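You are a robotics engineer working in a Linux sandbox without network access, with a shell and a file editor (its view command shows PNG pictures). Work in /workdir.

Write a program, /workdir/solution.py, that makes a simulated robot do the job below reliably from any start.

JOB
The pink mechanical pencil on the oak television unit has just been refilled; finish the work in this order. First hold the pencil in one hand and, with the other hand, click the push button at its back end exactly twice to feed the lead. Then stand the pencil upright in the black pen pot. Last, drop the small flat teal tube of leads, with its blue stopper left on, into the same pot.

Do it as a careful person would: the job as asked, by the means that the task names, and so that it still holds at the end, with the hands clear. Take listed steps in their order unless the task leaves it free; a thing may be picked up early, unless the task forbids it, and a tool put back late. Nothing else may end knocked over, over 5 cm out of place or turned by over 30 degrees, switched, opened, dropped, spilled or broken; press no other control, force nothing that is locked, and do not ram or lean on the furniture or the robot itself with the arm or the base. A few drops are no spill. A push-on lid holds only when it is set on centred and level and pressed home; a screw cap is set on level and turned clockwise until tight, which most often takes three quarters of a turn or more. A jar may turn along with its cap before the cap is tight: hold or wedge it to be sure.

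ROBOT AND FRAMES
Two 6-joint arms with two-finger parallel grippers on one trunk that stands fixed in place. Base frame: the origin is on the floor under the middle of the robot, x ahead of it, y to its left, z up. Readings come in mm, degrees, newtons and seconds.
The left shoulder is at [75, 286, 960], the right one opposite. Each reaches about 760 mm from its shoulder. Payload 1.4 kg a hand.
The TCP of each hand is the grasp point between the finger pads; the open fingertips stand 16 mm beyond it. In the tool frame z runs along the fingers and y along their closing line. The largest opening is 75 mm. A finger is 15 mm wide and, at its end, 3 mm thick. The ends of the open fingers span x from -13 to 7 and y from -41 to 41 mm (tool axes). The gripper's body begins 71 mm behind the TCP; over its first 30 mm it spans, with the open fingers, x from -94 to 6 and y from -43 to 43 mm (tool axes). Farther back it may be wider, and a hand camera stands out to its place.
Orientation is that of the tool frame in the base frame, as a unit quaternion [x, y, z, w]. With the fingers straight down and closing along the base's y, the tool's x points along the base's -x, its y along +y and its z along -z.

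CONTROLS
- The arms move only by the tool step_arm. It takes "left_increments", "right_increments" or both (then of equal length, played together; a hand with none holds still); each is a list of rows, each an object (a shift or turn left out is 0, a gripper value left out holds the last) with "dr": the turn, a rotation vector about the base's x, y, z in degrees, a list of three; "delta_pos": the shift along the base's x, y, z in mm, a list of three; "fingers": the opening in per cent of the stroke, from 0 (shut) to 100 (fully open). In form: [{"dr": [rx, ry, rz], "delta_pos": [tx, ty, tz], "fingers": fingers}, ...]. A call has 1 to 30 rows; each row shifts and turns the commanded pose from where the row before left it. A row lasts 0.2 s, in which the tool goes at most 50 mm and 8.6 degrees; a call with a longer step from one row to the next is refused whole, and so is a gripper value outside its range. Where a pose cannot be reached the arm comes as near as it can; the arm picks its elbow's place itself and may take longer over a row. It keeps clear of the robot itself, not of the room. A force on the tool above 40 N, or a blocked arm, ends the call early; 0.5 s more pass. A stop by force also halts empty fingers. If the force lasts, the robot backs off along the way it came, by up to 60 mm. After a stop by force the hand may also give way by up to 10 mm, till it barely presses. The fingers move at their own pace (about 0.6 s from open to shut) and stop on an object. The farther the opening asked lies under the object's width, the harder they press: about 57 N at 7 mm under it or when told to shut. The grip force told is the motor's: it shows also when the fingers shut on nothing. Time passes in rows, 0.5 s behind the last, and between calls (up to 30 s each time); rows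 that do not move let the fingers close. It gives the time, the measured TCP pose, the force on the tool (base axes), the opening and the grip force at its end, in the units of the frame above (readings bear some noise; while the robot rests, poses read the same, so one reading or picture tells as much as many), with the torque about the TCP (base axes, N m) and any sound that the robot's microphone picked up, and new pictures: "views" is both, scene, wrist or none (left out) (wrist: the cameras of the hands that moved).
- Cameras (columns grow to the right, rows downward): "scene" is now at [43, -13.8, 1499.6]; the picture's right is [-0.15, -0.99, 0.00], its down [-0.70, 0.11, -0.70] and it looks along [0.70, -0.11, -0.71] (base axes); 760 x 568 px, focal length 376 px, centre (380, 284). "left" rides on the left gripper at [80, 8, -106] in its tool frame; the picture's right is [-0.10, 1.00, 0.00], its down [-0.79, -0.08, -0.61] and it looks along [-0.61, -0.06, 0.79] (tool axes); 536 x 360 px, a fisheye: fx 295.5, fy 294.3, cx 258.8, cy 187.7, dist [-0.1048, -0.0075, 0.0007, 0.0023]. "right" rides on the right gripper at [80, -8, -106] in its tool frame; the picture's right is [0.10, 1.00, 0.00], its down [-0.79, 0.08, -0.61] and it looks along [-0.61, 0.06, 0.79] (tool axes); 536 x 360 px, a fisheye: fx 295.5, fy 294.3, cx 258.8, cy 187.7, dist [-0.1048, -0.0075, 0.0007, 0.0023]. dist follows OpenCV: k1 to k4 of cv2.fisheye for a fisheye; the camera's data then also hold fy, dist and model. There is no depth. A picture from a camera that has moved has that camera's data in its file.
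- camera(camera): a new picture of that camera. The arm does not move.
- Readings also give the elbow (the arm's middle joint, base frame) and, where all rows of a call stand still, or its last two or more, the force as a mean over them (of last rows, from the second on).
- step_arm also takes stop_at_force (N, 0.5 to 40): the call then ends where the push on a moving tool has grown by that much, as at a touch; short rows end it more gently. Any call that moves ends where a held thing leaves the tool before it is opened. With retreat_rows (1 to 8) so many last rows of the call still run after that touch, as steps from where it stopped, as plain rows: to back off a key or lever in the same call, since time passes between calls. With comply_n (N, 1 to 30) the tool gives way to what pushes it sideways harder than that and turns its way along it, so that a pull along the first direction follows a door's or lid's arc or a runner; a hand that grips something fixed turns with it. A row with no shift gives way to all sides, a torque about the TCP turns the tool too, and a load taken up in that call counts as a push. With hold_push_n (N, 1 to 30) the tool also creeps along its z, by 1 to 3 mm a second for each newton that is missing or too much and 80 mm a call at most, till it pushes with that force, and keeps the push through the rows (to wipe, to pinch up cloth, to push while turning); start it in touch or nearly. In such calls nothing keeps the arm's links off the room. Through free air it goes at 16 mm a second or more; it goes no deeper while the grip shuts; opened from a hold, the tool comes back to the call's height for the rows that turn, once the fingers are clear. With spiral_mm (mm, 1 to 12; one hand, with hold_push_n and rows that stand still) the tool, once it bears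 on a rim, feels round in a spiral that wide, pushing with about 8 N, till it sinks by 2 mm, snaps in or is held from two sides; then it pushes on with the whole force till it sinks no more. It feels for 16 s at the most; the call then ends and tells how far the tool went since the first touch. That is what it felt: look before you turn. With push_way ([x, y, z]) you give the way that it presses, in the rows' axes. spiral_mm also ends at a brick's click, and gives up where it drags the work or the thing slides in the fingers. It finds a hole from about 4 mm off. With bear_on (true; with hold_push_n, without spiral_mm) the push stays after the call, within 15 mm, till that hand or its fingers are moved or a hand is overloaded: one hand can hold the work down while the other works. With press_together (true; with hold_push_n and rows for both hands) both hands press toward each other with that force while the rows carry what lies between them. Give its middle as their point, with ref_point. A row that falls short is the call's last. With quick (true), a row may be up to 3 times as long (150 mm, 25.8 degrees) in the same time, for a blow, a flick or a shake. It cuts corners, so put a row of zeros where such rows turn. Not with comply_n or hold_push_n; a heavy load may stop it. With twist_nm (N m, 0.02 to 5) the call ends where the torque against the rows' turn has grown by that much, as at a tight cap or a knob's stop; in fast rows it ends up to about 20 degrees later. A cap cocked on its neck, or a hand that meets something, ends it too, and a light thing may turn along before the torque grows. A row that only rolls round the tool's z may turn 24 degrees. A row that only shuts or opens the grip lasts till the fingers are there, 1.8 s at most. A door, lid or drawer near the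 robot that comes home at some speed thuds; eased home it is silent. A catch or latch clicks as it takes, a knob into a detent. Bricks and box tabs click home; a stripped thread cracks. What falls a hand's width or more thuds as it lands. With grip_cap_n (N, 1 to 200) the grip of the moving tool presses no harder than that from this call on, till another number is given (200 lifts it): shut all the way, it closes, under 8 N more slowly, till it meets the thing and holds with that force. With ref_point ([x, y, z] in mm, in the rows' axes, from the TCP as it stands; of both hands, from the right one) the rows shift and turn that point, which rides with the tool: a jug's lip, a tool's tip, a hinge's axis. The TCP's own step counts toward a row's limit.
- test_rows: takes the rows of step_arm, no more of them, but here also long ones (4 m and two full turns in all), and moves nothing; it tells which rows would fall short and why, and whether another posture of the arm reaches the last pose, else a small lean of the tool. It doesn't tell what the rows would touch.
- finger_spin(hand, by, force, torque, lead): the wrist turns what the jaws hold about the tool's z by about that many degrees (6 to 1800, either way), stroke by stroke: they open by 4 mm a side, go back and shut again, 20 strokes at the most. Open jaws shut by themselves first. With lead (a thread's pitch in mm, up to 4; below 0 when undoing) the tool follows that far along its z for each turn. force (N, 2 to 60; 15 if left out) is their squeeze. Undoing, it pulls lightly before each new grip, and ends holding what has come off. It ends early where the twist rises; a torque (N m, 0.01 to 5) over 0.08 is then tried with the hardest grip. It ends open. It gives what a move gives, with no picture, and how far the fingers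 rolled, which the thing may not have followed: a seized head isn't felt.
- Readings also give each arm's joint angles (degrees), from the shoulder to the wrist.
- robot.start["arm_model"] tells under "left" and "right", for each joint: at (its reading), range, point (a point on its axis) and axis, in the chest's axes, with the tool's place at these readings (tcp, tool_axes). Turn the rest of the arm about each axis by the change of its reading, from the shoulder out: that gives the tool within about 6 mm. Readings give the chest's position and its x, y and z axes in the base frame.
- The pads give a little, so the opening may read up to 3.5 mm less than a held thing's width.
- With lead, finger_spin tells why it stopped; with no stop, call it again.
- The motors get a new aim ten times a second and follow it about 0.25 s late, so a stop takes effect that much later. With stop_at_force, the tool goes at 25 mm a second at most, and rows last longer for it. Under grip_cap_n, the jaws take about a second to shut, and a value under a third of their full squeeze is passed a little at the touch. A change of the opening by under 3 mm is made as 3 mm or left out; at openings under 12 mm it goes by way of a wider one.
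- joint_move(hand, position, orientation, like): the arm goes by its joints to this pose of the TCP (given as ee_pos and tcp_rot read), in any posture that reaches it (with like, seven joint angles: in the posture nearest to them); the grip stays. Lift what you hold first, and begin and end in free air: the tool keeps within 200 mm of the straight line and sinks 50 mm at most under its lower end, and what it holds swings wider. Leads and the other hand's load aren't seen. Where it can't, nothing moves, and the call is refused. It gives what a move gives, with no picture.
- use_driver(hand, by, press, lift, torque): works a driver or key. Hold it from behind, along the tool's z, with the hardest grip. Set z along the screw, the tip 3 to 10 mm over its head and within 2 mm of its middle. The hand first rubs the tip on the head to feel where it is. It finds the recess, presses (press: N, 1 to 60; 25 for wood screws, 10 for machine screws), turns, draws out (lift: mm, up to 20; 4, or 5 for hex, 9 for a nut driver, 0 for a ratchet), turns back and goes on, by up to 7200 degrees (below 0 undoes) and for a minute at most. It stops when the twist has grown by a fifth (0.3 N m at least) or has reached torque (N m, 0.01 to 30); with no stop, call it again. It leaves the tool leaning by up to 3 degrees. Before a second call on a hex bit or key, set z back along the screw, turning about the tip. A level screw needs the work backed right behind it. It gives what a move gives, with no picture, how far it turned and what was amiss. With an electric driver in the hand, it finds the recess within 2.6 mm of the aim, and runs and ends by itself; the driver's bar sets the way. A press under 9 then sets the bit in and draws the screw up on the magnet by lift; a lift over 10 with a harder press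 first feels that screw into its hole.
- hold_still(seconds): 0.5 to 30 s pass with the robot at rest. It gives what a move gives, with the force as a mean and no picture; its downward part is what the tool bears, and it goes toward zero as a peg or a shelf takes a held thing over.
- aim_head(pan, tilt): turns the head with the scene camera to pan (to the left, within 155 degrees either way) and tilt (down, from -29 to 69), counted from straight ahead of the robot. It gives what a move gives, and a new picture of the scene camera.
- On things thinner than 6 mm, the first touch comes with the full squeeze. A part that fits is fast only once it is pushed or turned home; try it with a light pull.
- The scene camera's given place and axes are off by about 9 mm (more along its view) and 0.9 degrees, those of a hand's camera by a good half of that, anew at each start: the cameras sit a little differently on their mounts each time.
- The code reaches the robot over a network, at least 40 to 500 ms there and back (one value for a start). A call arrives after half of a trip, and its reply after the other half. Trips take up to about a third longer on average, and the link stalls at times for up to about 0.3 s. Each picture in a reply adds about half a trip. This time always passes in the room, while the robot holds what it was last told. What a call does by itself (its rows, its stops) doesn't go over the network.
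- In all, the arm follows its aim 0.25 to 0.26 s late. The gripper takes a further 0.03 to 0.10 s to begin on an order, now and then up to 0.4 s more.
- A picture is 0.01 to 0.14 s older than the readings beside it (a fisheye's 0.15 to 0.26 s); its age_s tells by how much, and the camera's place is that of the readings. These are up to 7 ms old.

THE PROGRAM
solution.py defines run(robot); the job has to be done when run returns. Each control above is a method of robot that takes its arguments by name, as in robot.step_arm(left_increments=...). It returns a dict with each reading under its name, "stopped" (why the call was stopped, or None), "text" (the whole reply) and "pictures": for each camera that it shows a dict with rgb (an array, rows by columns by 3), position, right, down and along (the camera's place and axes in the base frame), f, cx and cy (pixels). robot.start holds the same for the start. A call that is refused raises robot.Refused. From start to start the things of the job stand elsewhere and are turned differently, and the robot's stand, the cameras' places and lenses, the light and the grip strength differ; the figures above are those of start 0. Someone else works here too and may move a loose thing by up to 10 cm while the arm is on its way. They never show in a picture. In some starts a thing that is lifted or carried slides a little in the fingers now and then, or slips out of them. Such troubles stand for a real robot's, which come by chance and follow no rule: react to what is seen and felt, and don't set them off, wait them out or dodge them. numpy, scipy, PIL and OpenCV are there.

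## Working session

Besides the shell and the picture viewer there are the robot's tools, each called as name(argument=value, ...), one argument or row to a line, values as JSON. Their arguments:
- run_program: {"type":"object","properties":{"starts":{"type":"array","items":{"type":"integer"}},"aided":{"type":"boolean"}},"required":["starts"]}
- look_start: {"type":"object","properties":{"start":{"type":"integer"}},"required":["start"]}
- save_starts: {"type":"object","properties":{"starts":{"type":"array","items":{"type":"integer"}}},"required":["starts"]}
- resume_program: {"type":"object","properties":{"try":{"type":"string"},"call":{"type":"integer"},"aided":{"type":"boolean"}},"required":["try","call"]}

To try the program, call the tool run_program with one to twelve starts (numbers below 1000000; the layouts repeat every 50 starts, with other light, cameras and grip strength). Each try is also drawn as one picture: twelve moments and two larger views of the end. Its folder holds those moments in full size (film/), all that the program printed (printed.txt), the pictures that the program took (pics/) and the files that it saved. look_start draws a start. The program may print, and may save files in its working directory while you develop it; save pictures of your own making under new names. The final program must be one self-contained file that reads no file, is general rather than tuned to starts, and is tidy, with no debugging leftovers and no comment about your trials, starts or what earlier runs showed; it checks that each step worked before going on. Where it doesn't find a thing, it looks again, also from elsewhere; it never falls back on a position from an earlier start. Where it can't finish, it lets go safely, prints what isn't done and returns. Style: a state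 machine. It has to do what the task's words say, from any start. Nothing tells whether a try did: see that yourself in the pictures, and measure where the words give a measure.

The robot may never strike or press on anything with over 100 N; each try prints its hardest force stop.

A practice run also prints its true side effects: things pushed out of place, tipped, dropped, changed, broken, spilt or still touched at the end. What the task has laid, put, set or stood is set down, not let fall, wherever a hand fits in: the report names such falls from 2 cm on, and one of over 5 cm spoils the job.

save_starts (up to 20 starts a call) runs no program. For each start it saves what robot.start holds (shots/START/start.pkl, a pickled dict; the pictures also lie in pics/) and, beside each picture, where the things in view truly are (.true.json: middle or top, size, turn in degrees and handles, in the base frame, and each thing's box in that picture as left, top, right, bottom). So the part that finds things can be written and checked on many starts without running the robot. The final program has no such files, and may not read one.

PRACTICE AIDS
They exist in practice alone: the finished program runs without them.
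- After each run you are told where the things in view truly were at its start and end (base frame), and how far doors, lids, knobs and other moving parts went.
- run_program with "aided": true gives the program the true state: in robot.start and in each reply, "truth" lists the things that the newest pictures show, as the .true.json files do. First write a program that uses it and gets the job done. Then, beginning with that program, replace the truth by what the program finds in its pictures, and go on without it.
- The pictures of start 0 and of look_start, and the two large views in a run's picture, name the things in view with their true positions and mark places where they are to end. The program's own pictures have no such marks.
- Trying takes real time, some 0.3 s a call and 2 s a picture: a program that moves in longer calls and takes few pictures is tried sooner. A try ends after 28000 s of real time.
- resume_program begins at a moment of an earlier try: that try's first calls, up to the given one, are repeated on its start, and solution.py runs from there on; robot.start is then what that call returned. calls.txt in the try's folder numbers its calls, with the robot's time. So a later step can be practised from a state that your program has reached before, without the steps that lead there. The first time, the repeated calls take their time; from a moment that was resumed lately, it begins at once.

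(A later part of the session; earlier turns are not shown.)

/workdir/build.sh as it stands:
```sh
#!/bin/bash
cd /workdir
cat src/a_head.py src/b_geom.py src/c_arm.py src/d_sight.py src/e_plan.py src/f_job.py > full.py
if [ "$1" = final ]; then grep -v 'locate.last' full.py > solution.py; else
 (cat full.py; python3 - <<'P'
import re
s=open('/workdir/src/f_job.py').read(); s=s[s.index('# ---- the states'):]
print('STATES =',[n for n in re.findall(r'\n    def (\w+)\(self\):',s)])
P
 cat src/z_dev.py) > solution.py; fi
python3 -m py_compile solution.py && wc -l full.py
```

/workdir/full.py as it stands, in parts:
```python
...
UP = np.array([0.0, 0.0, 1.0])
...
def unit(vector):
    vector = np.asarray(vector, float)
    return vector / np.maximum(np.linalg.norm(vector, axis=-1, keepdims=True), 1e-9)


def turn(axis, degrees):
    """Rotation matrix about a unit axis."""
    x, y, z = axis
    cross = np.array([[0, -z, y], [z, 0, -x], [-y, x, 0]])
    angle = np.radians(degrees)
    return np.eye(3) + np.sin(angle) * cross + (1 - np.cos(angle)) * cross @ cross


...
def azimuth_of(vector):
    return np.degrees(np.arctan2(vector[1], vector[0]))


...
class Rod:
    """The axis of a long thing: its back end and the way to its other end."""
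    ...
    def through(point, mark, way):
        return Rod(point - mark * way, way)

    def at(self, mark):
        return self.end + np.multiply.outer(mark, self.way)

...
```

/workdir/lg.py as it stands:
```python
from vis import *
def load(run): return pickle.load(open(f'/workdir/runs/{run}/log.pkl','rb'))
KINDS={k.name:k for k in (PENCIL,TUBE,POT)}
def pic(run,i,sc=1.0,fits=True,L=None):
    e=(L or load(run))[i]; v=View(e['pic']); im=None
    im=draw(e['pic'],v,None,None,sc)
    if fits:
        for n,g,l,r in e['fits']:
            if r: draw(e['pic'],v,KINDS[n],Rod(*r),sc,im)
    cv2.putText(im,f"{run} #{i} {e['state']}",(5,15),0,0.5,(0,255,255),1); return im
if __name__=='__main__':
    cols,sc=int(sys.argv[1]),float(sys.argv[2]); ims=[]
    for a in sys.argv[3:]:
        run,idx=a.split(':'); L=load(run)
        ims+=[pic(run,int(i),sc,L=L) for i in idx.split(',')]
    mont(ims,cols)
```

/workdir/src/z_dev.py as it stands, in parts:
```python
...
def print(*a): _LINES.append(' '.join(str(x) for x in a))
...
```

```bash
cd /workdir; cat > lean.py <<'P'
from lg import *
import glob,os
for run in sorted(os.path.basename(d) for a in sys.argv[1:] for d in glob.glob(f'/workdir/runs/{a}*')):
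    L=load(run); print(run)
    for i,e in enumerate(L):
        if e['state'] in('stand_pencil','check_pot','drop_tube') and 'pink pencil button' in e['truth']:
            T=e['truth']; p=T['mechanical pencil']; pot=np.array(T['pen pot']['centre']); b=np.array(T['pink pencil button']['handles'][0],float); c=np.array(p['centre'],float); w=unit(c-b)
            tip=b+139*w
            if np.linalg.norm((tip-pot)[:2])<60: print('  ',i,e['state'],'tilt',p.get('tilt'),'btn',b-pot,'tip',np.round(tip-pot+[0,0,49]),'pot',pot[:2],T['pen pot'].get('tilt'))
P
python3 lean.py 013_start20 013_start24 013_start31 013_start17; for s in 20 24; do awk '/== stand_pencil/,/== check_pot/' runs/013_start$s/log.txt | cut -c1-170 | grep -v swing; done
```

```text
013_start17
   20 stand_pencil tilt 8 btn [ 17.  14. 175.] tip [-4.  5. 87.] pot [601. 105.] 0
   21 check_pot tilt 10 btn [30. 24. 93.] tip [ 9. 12.  5.] pot [601. 105.] 0
   27 drop_tube tilt 10 btn [30. 24. 93.] tip [ 9. 12.  5.] pot [601. 105.] 0
   28 drop_tube tilt 10 btn [30. 24. 93.] tip [ 9. 12.  5.] pot [601. 105.] 0
   29 check_pot tilt 10 btn [30. 24. 93.] tip [ 9. 12.  5.] pot [601. 105.] 0
013_start20
   18 stand_pencil tilt 11 btn [-17.  20. 179.] tip [-8. -3. 91.] pot [682. 339.] 0
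   19 check_pot tilt 35 btn [-11.  43.  70.] tip [  5. -34.   5.] pot [681. 345.] 0
   25 drop_tube tilt 35 btn [-11.  43.  70.] tip [  5. -34.   5.] pot [681. 345.] 0
   26 drop_tube tilt 35 btn [-11.  43.  70.] tip [  5. -34.   5.] pot [681. 345.] 0
   27 check_pot tilt 35 btn [-11.  44.  70.] tip [ 12. -33.   5.] pot [681. 345.] 0
013_start24
   19 stand_pencil tilt 5 btn [ 11. -10. 163.] tip [ 0. -1. 74.] pot [585. 112.] 0
   20 check_pot tilt 34 btn [-17. -38.  72.] tip [20. 27.  4.] pot [587. 111.] 0
   26 drop_tube tilt 34 btn [-17. -38.  72.] tip [20. 27.  4.] pot [587. 111.] 0
   27 drop_tube tilt 34 btn [-17. -38.  72.] tip [20. 27.  4.] pot [587. 111.] 0
   28 check_pot tilt 33 btn [-17. -39.  72.] tip [21. 26.  4.] pot [587. 111.] 0
013_start31
   17 stand_pencil tilt 11 btn [ 20.   8. 175.] tip [-6. -4. 88.] pot [619. 155.] 0
   18 check_pot tilt 11 btn [36. 17. 93.] tip [10.  7.  6.] pot [620. 155.] 0
   24 drop_tube tilt 11 btn [36. 17. 93.] tip [10.  7.  6.] pot [620. 155.] 0
   25 drop_tube tilt 35 btn [41. 18. 70.] tip [-37.  -5.   6.] pot [620. 155.] 0
   27 drop_tube tilt 35 btn [41. 18. 70.] tip [-37.  -5.   6.] pot [620. 155.] 0
   28 drop_tube tilt 35 btn [41. 18. 70.] tip [-37.  -5.   6.] pot [620. 155.] 0
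   30 drop_tube tilt 35 btn [41. 18. 70.] tip [-37.  -5.   6.] pot [620. 155.] 0
   31 drop_tube tilt 35 btn [41. 18. 70.] tip [-37.  -5.   6.] pot [620. 155.] 0
   38 drop_tube tilt 35 btn [41. 18. 70.] tip [-37.  -5.   6.] pot [620. 155.] 0
   39 drop_tube tilt 35 btn [41. 18. 70.] tip [-37.  -5.   6.] pot [620. 155.] 0
   40 check_pot tilt 35 btn [41. 17. 70.] tip [-36.  -6.   5.] pot [620. 155.] 0
== stand_pencil t=124.3 clicks 2
    see#17 left pencil [85 85 85 85] end [586.5 343.1 924.4] way [-17   0 -99] err [3.5 6.9 0.5] tool [-19.4   3.  -15.5] [70  1 71]
    see#17 left pen pot [53 24 19 14] end [682.1 343.8 812.3] way [   4    2 -100] err [2.2 5.9 4.3] tool [-33.   -3.9 131.1] [54  2 84]
  find_entry -> {'mark': 139, 'offset': array([ -7.2,  10.7, -89. ]), 'way': array([ 0.1, -0.1, -1. ]), 'fingers': array([ 1. , -0.3,  0. ])}
  slide left at [668.  354.9 914.7] trail [ -0.4   0.  -10.1] gap 8.7 q [-11  49  62  22  66 -12]
    see#18 left pencil [85 85 85 36] end [669.7 360.3 939.1] way [  9 -13 -99] err [6.5 3.9 2.1] tool [-19.6   2.8 -15.3] [70  1 71]
    see#18 left pen pot [21 21 13  7] end [685.3 347.9 812.3] way [   3    3 -100] err [ 4.8 10.2  4.4] tool [68.1  9.7 78.1] [76 15 63]
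  slide left at [665.  370.6 838.5] trail [ -3.2   3.1 -10.9] gap 8.7 q [-13  54  71   9  64 -14]
  push left at [665.8 371.  835.2] trail [ -4.    2.7 -11.6] gap 8.7 q [-13  54  71   8  65 -14]
  push left at [665.6 371.1 831.5] trail [ -3.8   2.6 -11.9] gap 8.7 q [-13  54  72   7  65 -14]
  push left at [665.4 371.1 828.2] trail [ -3.6   2.6 -12.6] gap 8.7 q [-13  55  72   6  65 -14]
  push left at [665.8 371.3 828.1] trail [ -4.    2.4 -16.5] gap 8.7 q [-13  55  72   6  64 -14]
  set_fingers left at [665.9 371.3 827.9] trail [ -4.1   2.4 -16.3] gap 24.7 q [-13  55  72   6  64 -14]
  slide left at [639.  380.  865.8] trail [-1.7  1.5  5.8] gap 25.1 q [-14  46  79   8  63 -15]
  slide left at [595.  396.2 911.2] trail [-3.4  0.4  3.3] gap 25.1 q [-17  34  88  12  61 -17]
== check_pot t=162.0 clicks 2
== stand_pencil t=139.4 clicks 2
    see#18 left pencil [86 86 86 54] end [469.1 130.9 925.2] way [-14   5 -99] err [ 4.  -0.1 -9.9] tool [-23.2  -2.8 -15.9] [68  0 73]
    see#18 left pen pot [52 52 32 25] end [587.8 111.7 787. ] way [  -1   -1 -100] err [  2.3  -0.6 -21. ] tool [-41.6  24.1 164.4] [57  0 82]
  find_entry -> {'mark': 139, 'offset': array([ 12.2,  -4.3, -89. ]), 'way': array([-0.1,  0.1, -1. ]), 'fingers': array([ 0.9, -0.3,  0. ])}
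  slide left at [597.9 109.5 884.5] trail [2.7 2.4 4.4] gap 8.8 q [19 50 58 38 90  0]
    see#19 left pencil [85 85 85 54] end [607.2 103.1 910.7] way [-16   6 -99] err [ 5.   0.5 -9.2] tool [-23.6  -3.  -15.8] [69  0 73]
    see#19 left pen pot [33 28 22  7] end [582.7 113.9 802.8] way [  -1   -5 -100] err [-2.6 -0.6 -5.1] tool [58.4 -0.8 59.2] [54 -5 84]
  slide left at [606.5 108.4 818.3] trail [0.2 2.9 5.5] gap 8.8 q [19 56 63 27 90  0]
  push left at [605.4 108.5 817.7] trail [1.3 2.8 2.1] gap 8.8 q [19 56 64 27 90  0]
  push left at [606.7 108.2 817.1] trail [-0.   3.1 -1.3] gap 8.8 q [19 56 64 26 90  0]
  push left at [608.2 107.8 817.1] trail [-1.5  3.5 -5.3] gap 8.8 q [19 56 64 26 90  0]
  push left at [608.5 107.9 816.5] trail [-1.8  3.4 -8.7] gap 8.8 q [19 56 64 25 90  0]
  push left at [609.4 107.4 816. ] trail [ -2.7   3.9 -12.2] gap 8.8 q [19 56 65 25 90  0]
  set_fingers left at [609.3 107.2 814. ] trail [ -2.6   4.1 -10.2] gap 24.8 q [19 56 65 24 90  0]
  slide left at [591.2 114.  859.7] trail [-0.8  2.1  4.9] gap 24.8 q [19 48 68 29 90  0]
  slide left at [559.3 125.3 919.7] trail [-2.5  3.   1.4] gap 24.8 q [19 37 74 35 90  0]
== check_pot t=177.2 clicks 2
```

```bash
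cd /workdir; for s in 20 24; do grep -n '' runs/013_start$s/calls.txt | awk -F: '{print}' | grep -E ' (15[0-9]|16[0-9]|17[0-3])\.[0-9]' | cut -c1-150 | head -14; echo; done; head -c 600 runs/013_start24/calls.txt; tail -30 e6.py | cut -c1-150
```

```text
69:69 151.0 s step_arm
70:70 152.3 s step_arm
71:71 153.6 s step_arm
72:72 154.8 s step_arm
73:73 156.5 s step_arm
74:74 159.3 s step_arm
75:75 162.0 s step_arm
76:76 164.5 s step_arm
77:77 164.6 s camera
78:78 169.0 s step_arm
79:79 170.2 s aim_head
80:80 170.4 s camera

71:71 151.4 s step_arm
72:72 153.8 s step_arm
73:73 155.4 s step_arm
74:74 155.5 s camera
75:75 160.4 s step_arm
76:76 162.2 s step_arm
77:77 164.1 s step_arm
78:78 165.3 s step_arm
79:79 166.5 s step_arm
80:80 167.7 s step_arm
81:81 168.9 s step_arm
82:82 170.1 s step_arm
83:83 171.8 s step_arm

1 4.6 s step_arm
2 8.2 s step_arm
3 9.4 s aim_head
4 9.6 s camera
5 17.2 s step_arm
6 17.3 s camera
7 21.3 s step_arm
8 21.4 s camera
9 24.0 s step_arm
10 25.2 s step_arm
11 26.4 s step_arm
12 27.7 s step_arm
13 28.9 s step_arm
14 29.0 s camera
15 30.7 s step_arm
16 32.3 s step_arm
17 34.5 s step_arm
18 36.5 s step_arm
19 36.6 s camera
20 43.5 s step_arm
21 43.6 s camera
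22 50.3 s step_arm
23 50.4 s camera
24 54.2 s step_arm
25 55.9 s step_arm
26 56.0 s camera
27 58.5 s step_arm
28 60.1 s step_arm
29 60.2 s camera
30 63.7 s step_arm
31 65.4 s step_arm
32 67.0 s step_arm
33 68.6 s step_arm
34 7        for pitch in (50,45,40,35,30):
            al=axes_from(heading(a,-pitch),-UP); hi=Pose.putting(L.held.rod.at(140),np.array([pot[0],pot[1],830]),al)
            if L.leeway(L.solve(hi))>15: break
        print('pitch',pitch)
        L.slide(L.pose().shifted(60*UP))
        swing(L,hi.shifted(-90*heading(a)),'pot0'); pic('left','pot0')
        L.slide(hi); pic('left','pot1'); pic('scene','pot1'); print('  tip',pen().at(140),pot)
        d=pot-pen().at(140); d[2]=0
        L.slide(hi.shifted(d-40*UP)); pic('left','pot2'); print('  tip',pen().at(140))
        L.slide(L.pose().shifted(UP*(720-pen().at(140)[2]))); pic('left','pot3'); print('  tip',pen().at(140))
        L.held=None; L.set_fingers(24); pic('left','pot4'); print('  after',pen(),T['mechanical pencil'])
        L.slide(L.pose().shifted(70*UP-30*heading(a))); pic('left','pot5'); print('  after',pen(),T['mechanical pencil'])
        # tube
        ax=axes_from(-UP,heading(100 if tube[0]>520 else 90))
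        if tube[0]>520: ax=turn([0,-1,0],5)@turn(ax[:,1],12)@ax
        g=Pose.putting([-3,0,16],np.array([tube[0],tube[1]-8,710]),ax)
        L.slide(L.pose().shifted(-80*heading(a)))
        swing(L,g.backed(80),'hoverT',32); pic('left','hoverT')
        L.slide(g.backed(25)); pic('left','nearT')
        touch(L,g); pic('left','touchT'); L.push(3*UP); L.set_fingers(0); rep(L,'shut')
        L.held=Held(TUBE,Rod(np.array([-33.,0,13]),np.array([1.,0,0])))
        L.slide(L.pose().backed(80)); pic('left','heldT'); print(T['lead tube'],T.get('lead tube cap'))
        al=axes_from(heading(a,-min(pitch,42)),-UP); hi=Pose.putting(L.held.rod.at(55),np.array([pot[0],pot[1],850]),al)
        swing(L,hi.shifted(-110*heading(a)+40*UP),'drop0'); pic('left','drop0')
        L.slide(hi); pic('left','drop1'); print(T['lead tube'])
        L.slide(hi.shifted(-35*UP)); pic('left','drop2'); print(T['lead tube'])
        L.held=None; L.set_fingers(28); L.slide(L.pose().shifted(70*UP-60*heading(a))); pic('left','drop3')
        L.swing(np.array([-30.,25,100,35,90,0])); pic('scene','end'); print(T['lead tube'],T['mechanical pencil'],link.clicks_heard)
    finally:
        pickle.dump([(a,b,c,{k:(v.place,v.axes) for k,v in d.items()},e,f) for a,b,c,d,e,f in pics],open('pics.pkl','wb'))
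```

```bash
cd /workdir; cat > x1.py <<'P'
import numpy as np
from scipy.spatial.transform import Rotation
np.set_printoptions(precision=0,suppress=True)
def run(robot):
    T={}
    def st(tag):
        for c in ('left','scene'):
            o=robot.camera(camera=c)
            for t in o.get('truth',[]): T[t['name']]=t
        pot=np.array(T['pen pot']['centre']); b=np.array(T['pink pencil button']['handles'][0],float); c=np.array(T['mechanical pencil']['centre'],float); w=(c-b)/np.linalg.norm(c-b)
        print(tag,T['mechanical pencil'].get('tilt'),'btn',b-pot,'tip',b+139*w-pot+[0,0,49],'pot',pot,T['pen pot'].get('tilt'))
    st('held')
    z=Rotation.from_quat(robot.start['left_tcp_rot']).as_matrix()[:,2]
    robot.step_arm(left_increments=[{'fingers':33}]+[{'delta_pos':[0,0,0]}]*3); st('open')
    for i in range(3):
        robot.step_arm(left_increments=[{'delta_pos':list(-4*z+[0,0,3.])}]*5); st('back')
P
cp x1.py solution.py
```

```text
(no output)
```

resume_program(
  try="013_start24",
  call=82,
  aided=true,
)

```text
start 24: the program ran to its end; ended at 178 s after 14 calls; force stops 0; side effects: none; picture: runs/014_start24/film.png
truly, at the start (base frame, mm): mechanical pencil middle [500.0, -111.0, 716.0], turned 0.0 degrees; pen pot middle [585.0, 112.0, 759.0], turned -44.0 degrees; lead tube middle [500.0, 64.0, 713.0], turned 0.0 degrees
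truly, at the end (base frame, mm): mechanical pencil middle [589.0, 109.0, 764.0], turned 167.0 degrees; pink pencil button middle [559.0, 88.0, 821.0], slid to -0.0 (shut 0.0, open 3.0); pen pot middle [587.0, 111.0, 759.0], turned -44.0 degrees; lead tube middle [500.0, 64.0, 713.0], turned 0.0 degrees; pencil cap middle [557.0, 86.0, 824.0], turned 167.0 degrees; fine pencil lead middle [502.0, 66.0, 712.0], turned 0.0 degrees; fine pencil lead middle [501.0, 64.0, 712.0], turned 0.0 degrees; fine pencil lead middle [500.0, 65.0, 712.0], turned 0.0 degrees; fine pencil lead middle [498.0, 66.0, 712.0], turned 0.0 degrees; fine pencil lead middle [500.0, 62.0, 712.0], turned 0.0 degrees; fine pencil lead middle [499.0, 63.0, 712.0], turned 0.0 degrees; lead tube cap middle [500.0, 30.0, 713.0], turned 0.0 degrees; paper sheet middle [779.0, -55.0, 710.0], its own corners [[671.0, 91.0, 710.0], [678.0, -206.0, 710.0], [888.0, -200.0, 710.0], [881.0, 97.0, 710.0]], 100% lying open; book middle [442.0, 120.0, 487.0], turned -90.0 degrees; book middle [442.0, 84.0, 487.0], turned -90.0 degrees; book middle [442.0, 48.0, 487.0], turned -90.0 degrees
truly, parts that move: top grey drawer slides from 0 (shut) to 400 (open) mm: 0 at the start, 0 to 0 on the way, 0 at the end; wood door turns from 0 (shut) to 100 (open) degrees: 0 at the start, 0 to 0 on the way, 0 at the end; pink pencil button slides from 0 (shut) to 3 (open) mm: -0 at the start, -0 to -0 on the way, -0 at the end
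held 4 btn [ 20. -11.  95.] tip [13. -4.  5.] pot [587. 111. 759.] 0
open 11 btn [ 31. -24.  93.] tip [12. -5.  6.] pot [587. 111. 759.] 0
back 11 btn [ 30. -25.  93.] tip [13. -4.  6.] pot [587. 111. 759.] 0
back 34 btn [-34. -27.  71.] tip [29. 17.  4.] pot [587. 111. 759.] 0
back 34 btn [-34. -27.  71.] tip [29. 17.  4.] pot [587. 111. 759.] 0
```

resume_program(
  try="013_start20",
  call=72,
  aided=true,
)

```text
start 20: the program ran to its end; ended at 164 s after 14 calls; force stops 0; side effects: none; picture: runs/015_start20/film.png
truly, at the start (base frame, mm): mechanical pencil middle [550.0, -61.0, 716.0], turned 0.0 degrees; pen pot middle [682.0, 339.0, 759.0], turned -122.0 degrees; lead tube middle [550.0, 114.0, 713.0], turned 0.0 degrees
truly, at the end (base frame, mm): mechanical pencil middle [677.0, 351.0, 764.0], turned 143.0 degrees; pink pencil button middle [652.0, 379.0, 821.0], slid to -0.0 (shut 0.0, open 3.0); pen pot middle [677.0, 353.0, 759.0], turned -111.0 degrees; lead tube middle [550.0, 114.0, 713.0], turned 0.0 degrees; pencil cap middle [651.0, 381.0, 824.0], turned 143.0 degrees; lead tube cap middle [550.0, 80.0, 713.0], turned 0.0 degrees
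truly, parts that move: top grey drawer slides from 0 (shut) to 400 (open) mm: 0 at the start, 0 to 0 on the way, 0 at the end; wood door turns from 0 (shut) to 100 (open) degrees: 0 at the start, 0 to 0 on the way, 0 at the end; pink pencil button slides from 0 (shut) to 3 (open) mm: -0 at the start, -0 to -0 on the way, -0 at the end
held 11 btn [-18.  32.  92.] tip [-9.  9.  4.] pot [682. 341. 759.] 0
open 15 btn [-15.  37.  90.] tip [-6.  4.  4.] pot [681. 345. 759.] 0
back 15 btn [-23.  33.  90.] tip [-7.  3.  4.] pot [677. 353. 759.] 0
back 34 btn [-29.  31.  71.] tip [ 22. -27.   4.] pot [677. 353. 759.] 0
back 34 btn [-29.  31.  71.] tip [ 22. -27.   4.] pot [677. 353. 759.] 0
```

```bash
cd /workdir; ./build.sh; awk '/== check_pot/{c++} c==1' runs/013_start31/log.txt | grep -vE 'push|patch' | sed -n '2,32p' | cut -c1-190; python3 lg.py 3 1.0 013_start31:24,25,28,38,39,40
```

```text
1201 full.py
  swing left at [520.3 188.7 909.5] trail [-1.6 -2.2  2.2] gap 24.8 q [13 24 95 25 89  0]
    see#18 left pen pot [66 66 66 66] end [626.5 154.6 817. ] way [   6    1 -100] err [9.3 0.3 9.1] tool [-37.9  -7.2 139.7] [53  3 85]
    see#18 left pencil [68 68 68 49] end [666.  167.4 858. ] way [-15  -4 -99] err [12.9 -1.6  7. ] tool [-90.4  14.5 126.3] [68 -7 73]
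== survey t=167.7 clicks 2
  swing left at [410.8 503.2 866.8] trail [-3.4 -0.7 -6.2] gap 24.8 q [-30  25 100  35  90   0]
    see#19 scene pen pot [49 49 15 13] end [625.7 152.7 808.9] way [   2    0 -100] err [ 6.6 -2.2  0.9]
    see#19 scene tube of leads [47 24 24 23] end [555.1 -28.8 713.9] way [  1 100   0] err [ 5.5 -3.3  0.9]
== choose t=173.9 clicks 2
== fetch t=173.9 clicks 2
  find_grasp -> {'mark': 57, 'facing': -1, 'yaw': -12, 'tilt': -10, 'roll': 10}
  swing left at [543.2  -6.8 854.8] trail [ 1.  -3.   6.2] gap 33.7 q [ 32  72  20  79 103 110]
  swing left at [530.   -0.8 798.8] trail [ 1.1 -3.   6.4] gap 33.7 q [ 32  74  27  74 103 109]
    see#20 left tube of leads [88 88 49 49] end [546.4 -30.4 720.8] way [  5 100  -1] err [-1.4 -5.   7.3] tool [ 39.6 -11.5  74.4] [-97  17  17]
  slide left at [546.6  24.7 759.9] trail [ 2.7 -2.4  9.2] gap 33.7 q [ 29  71  43  59 102 104]
    see#21 left tube of leads [91 91 91 50] end [546.2 -26.3 719.5] way [  5 100  -1] err [-1.8 -0.8  6.3] tool [56.  -5.6 32.7] [-97  20  14]
  slide left at [544.2  26.9 745.2] trail [-0.6 -1.3 -3.6] gap 33.7 q [ 29  71  46  56 102 104]
    see#22 left tube of leads [93 93 93 93] end [543.2 -29.2 720.5] way [  5 100  -2] err [-4.9 -3.7  6.7] tool [55.  -9.4  3.8] [-96  21  16]
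  set_fingers left at [544.3  26.  730.1] trail [ -0.8  -0.4 -15.5] gap 10.7 q [ 29  73  45  55 102 104]
  slide left at [542.9  27.4 746.5] trail [ 2.1 -2.6  8.5] gap 10.7 q [ 29  72  43  58 102 104]
  swing left at [559.6  18.8 801.1] trail [ 0.7 -2.4  7.3] gap 10.7 q [ 29  67  43  59 102 104]
    see#23 left tube of leads [82 82 82 73] end [543.1 -34.  796.9] way [28 96 -6] err [-5.9 -5.1 10.4] tool [55.1  3.4 -5.1] [-98  -1  22]
== choose t=210.2 clicks 2
== drop_tube t=210.2 clicks 2
  swing left at [518.  180.2 902.6] trail [-0.1  1.4  4. ] gap 10.7 q [14 25 96 24 89  0]
    see#24 left tube of leads [68 68 68 57] end [467.8 197.2 879.6] way [ 91 -25  33] err [-3.1  5.4 11.5] tool [ 56.5   3.8 -11.4] [-96  -1  27]
    see#24 left pen pot [57 57 52 25] end [628.1 156.1 817.4] way [   4    2 -100] err [9.9 2.  9.4] tool [-43.8   5.8 134.2] [54  4 84]
  find_entry -> {'mark': 37.5, 'offset': array([-9. , -0.9,  8. ]), 'way': array([0.4, 0. , 0.9]), 'fingers': array([1. , 0.1, 0. ])}
  swing left at [650.2 154.6 935.6] trail [-1.8 -1.8 -6.3] gap 10.7 q [ 20  40 104 -48 115   5]
  swing left at [648.4 156.6 898. ] trail [ 0.4 -3.8 -3. ] gap 10.7 q [ 20  44 104 -49 115   4]
  slide left at [647.9 156.8 861.4] trail [ 0.7 -3.6 -3.5] gap 10.7 q [ 20  50 103 -54 116   4]
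    see#25 left tube of leads [68 68 63 63] end [637.7 158.9 808.9] way [35  4 94] err [-7.6  1.4 10.9] tool [53.3  3.5 -2.4] [-98  -1  21]
```

View /workdir/v/a.png

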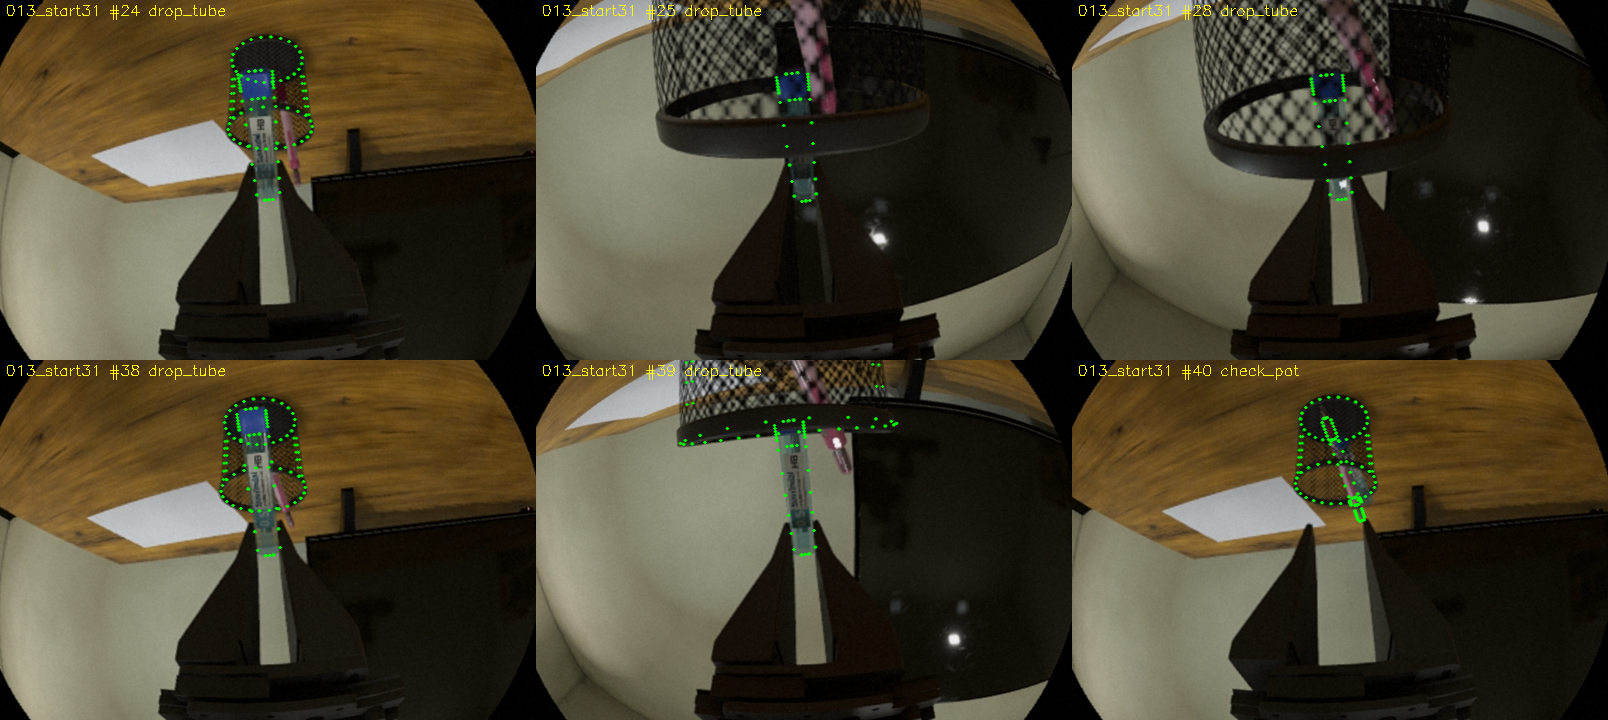

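```bash
cd /workdir; cat > rel.py <<'P'
from lg import *
import glob,os
np.set_printoptions(precision=0,suppress=True)
def truerod(T):
    b=np.array(T['pink pencil button']['handles'][0],float); c=np.array(T['mechanical pencil']['centre'],float); return Rod.through(c,78,unit(c-b))
for run in sorted(os.path.basename(d) for a in sys.argv[1:] for d in glob.glob(f'/workdir/runs/{a}*')):
    L=load(run); out=run
    for i,e in enumerate(L):
        if e['state']=='stand_pencil':
            F={n:r for n,g,l,r in e['fits']}; T=e['truth']
            if not (F.get('pencil') and F.get('pen pot')): continue
            z=e['tool'][1][:,2]; A=turn(UP,azimuth_of(z)); pen=Rod(*F['pencil']); tr=truerod(T)
            potT=np.array(T['pen pot']['centre'])+49*UP
            ep=(F['pen pot'][0]-potT)@A; et=(pen.at(130)-tr.at(130))@A; eg=(pen.at(25)-tr.at(25))@A
            out+=f' | pot {ep} tip {et} grip {eg} potway {F["pen pot"][1]@A*100}'
    print(out)
P
python3 rel.py 012 013
```

```text
012_start1 | pot [ 5. -7. -8.] tip [ 8.  2. -3.] grip [11. -2. -3.] potway [  -1.    2. -100.] | pot [ 4.  2. -1.] tip [ 6.  2. -2.] grip [13. -3. -3.] potway [  -3.    7. -100.]
012_start2 | pot [-9. -4. -9.] tip [-5. -1. -5.] grip [-0. -2. -6.] potway [   0.   -1. -100.] | pot [-8. -1. -1.] tip [-5. -0. -5.] grip [-2. -2. -5.] potway [  -6.    3. -100.]
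012_start4 | pot [-2. -4. 12.] tip [ 4. -3.  5.] grip [-2. -5.  6.] potway [   8.    1. -100.] | pot [-0. -5. 10.] tip [ 4. -5.  9.] grip [-1. -7.  8.] potway [   4.    3. -100.]
012_start5 | pot [-1. -1. -2.] tip [ 3.  2. -2.] grip [ 3.  1. -2.] potway [   2.    1. -100.] | pot [-3.  2. -0.] tip [ 1.  3. -2.] grip [ 4.  1. -2.] potway [   2.    4. -100.]
012_start6 | pot [ 8. -5.  6.] tip [12. -4.  0.] grip [ 9. -3.  1.] potway [   7.   -1. -100.] | pot [9. 0. 7.] tip [12.  1.  5.] grip [ 8. -2.  5.] potway [   4.    3. -100.]
012_start8 | pot [ 1.  4. -8.] tip [ 4.  7. -5.] grip [ 7.  2. -5.] potway [   1.    3. -100.] | pot [ 3.  5. -5.] tip [ 7.  5. -6.] grip [10.  3. -6.] potway [  -5.    2. -100.]
013_start17 | pot [11. -5.  7.] tip [ 15. -11.   1.] grip [12. -6.  2.] potway [   6.   -3. -100.] | pot [11. -5.  8.] tip [17. -5.  5.] grip [15. -3.  5.] potway [   8.    1. -100.]
013_start19 | pot [-7. -3.  8.] tip [-3. -4.  4.] grip [-4. -2.  4.] potway [   4.   -1. -100.] | pot [-8. -0.  7.] tip [-3. -1.  5.] grip [-6. -1.  5.] potway [   3.    0. -100.]
013_start20 | pot [1. 5. 4.] tip [5. 8. 0.] grip [3. 5. 1.] potway [   4.    2. -100.] | pot [-0. 10.  4.] tip [5. 8. 2.] grip [4. 4. 2.] potway [   2.    3. -100.]
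013_start24 | pot [  3.   1. -21.] tip [  0.  -1. -10.] grip [  7.   4. -10.] potway [  -1.   -1. -100.] | pot [-3.  1. -5.] tip [ 1.  0. -9.] grip [  8.   4. -10.] potway [   1.   -5. -100.]
013_start31 | pot [7. 3. 9.] tip [10.  8.  5.] grip [9. 3. 6.] potway [   5.    3. -100.] | pot [7. 9. 9.] tip [10.  9.  5.] grip [8. 4. 6.] potway [   3.   -1. -100.]
013_start8 | pot [ 2.  5. -8.] tip [ 5.  6. -5.] grip [ 8.  3. -6.] potway [   0.    1. -100.] | pot [ 2.  4. -4.] tip [ 6.  4. -6.] grip [ 9.  1. -5.] potway [  -3.    1. -100.]
```

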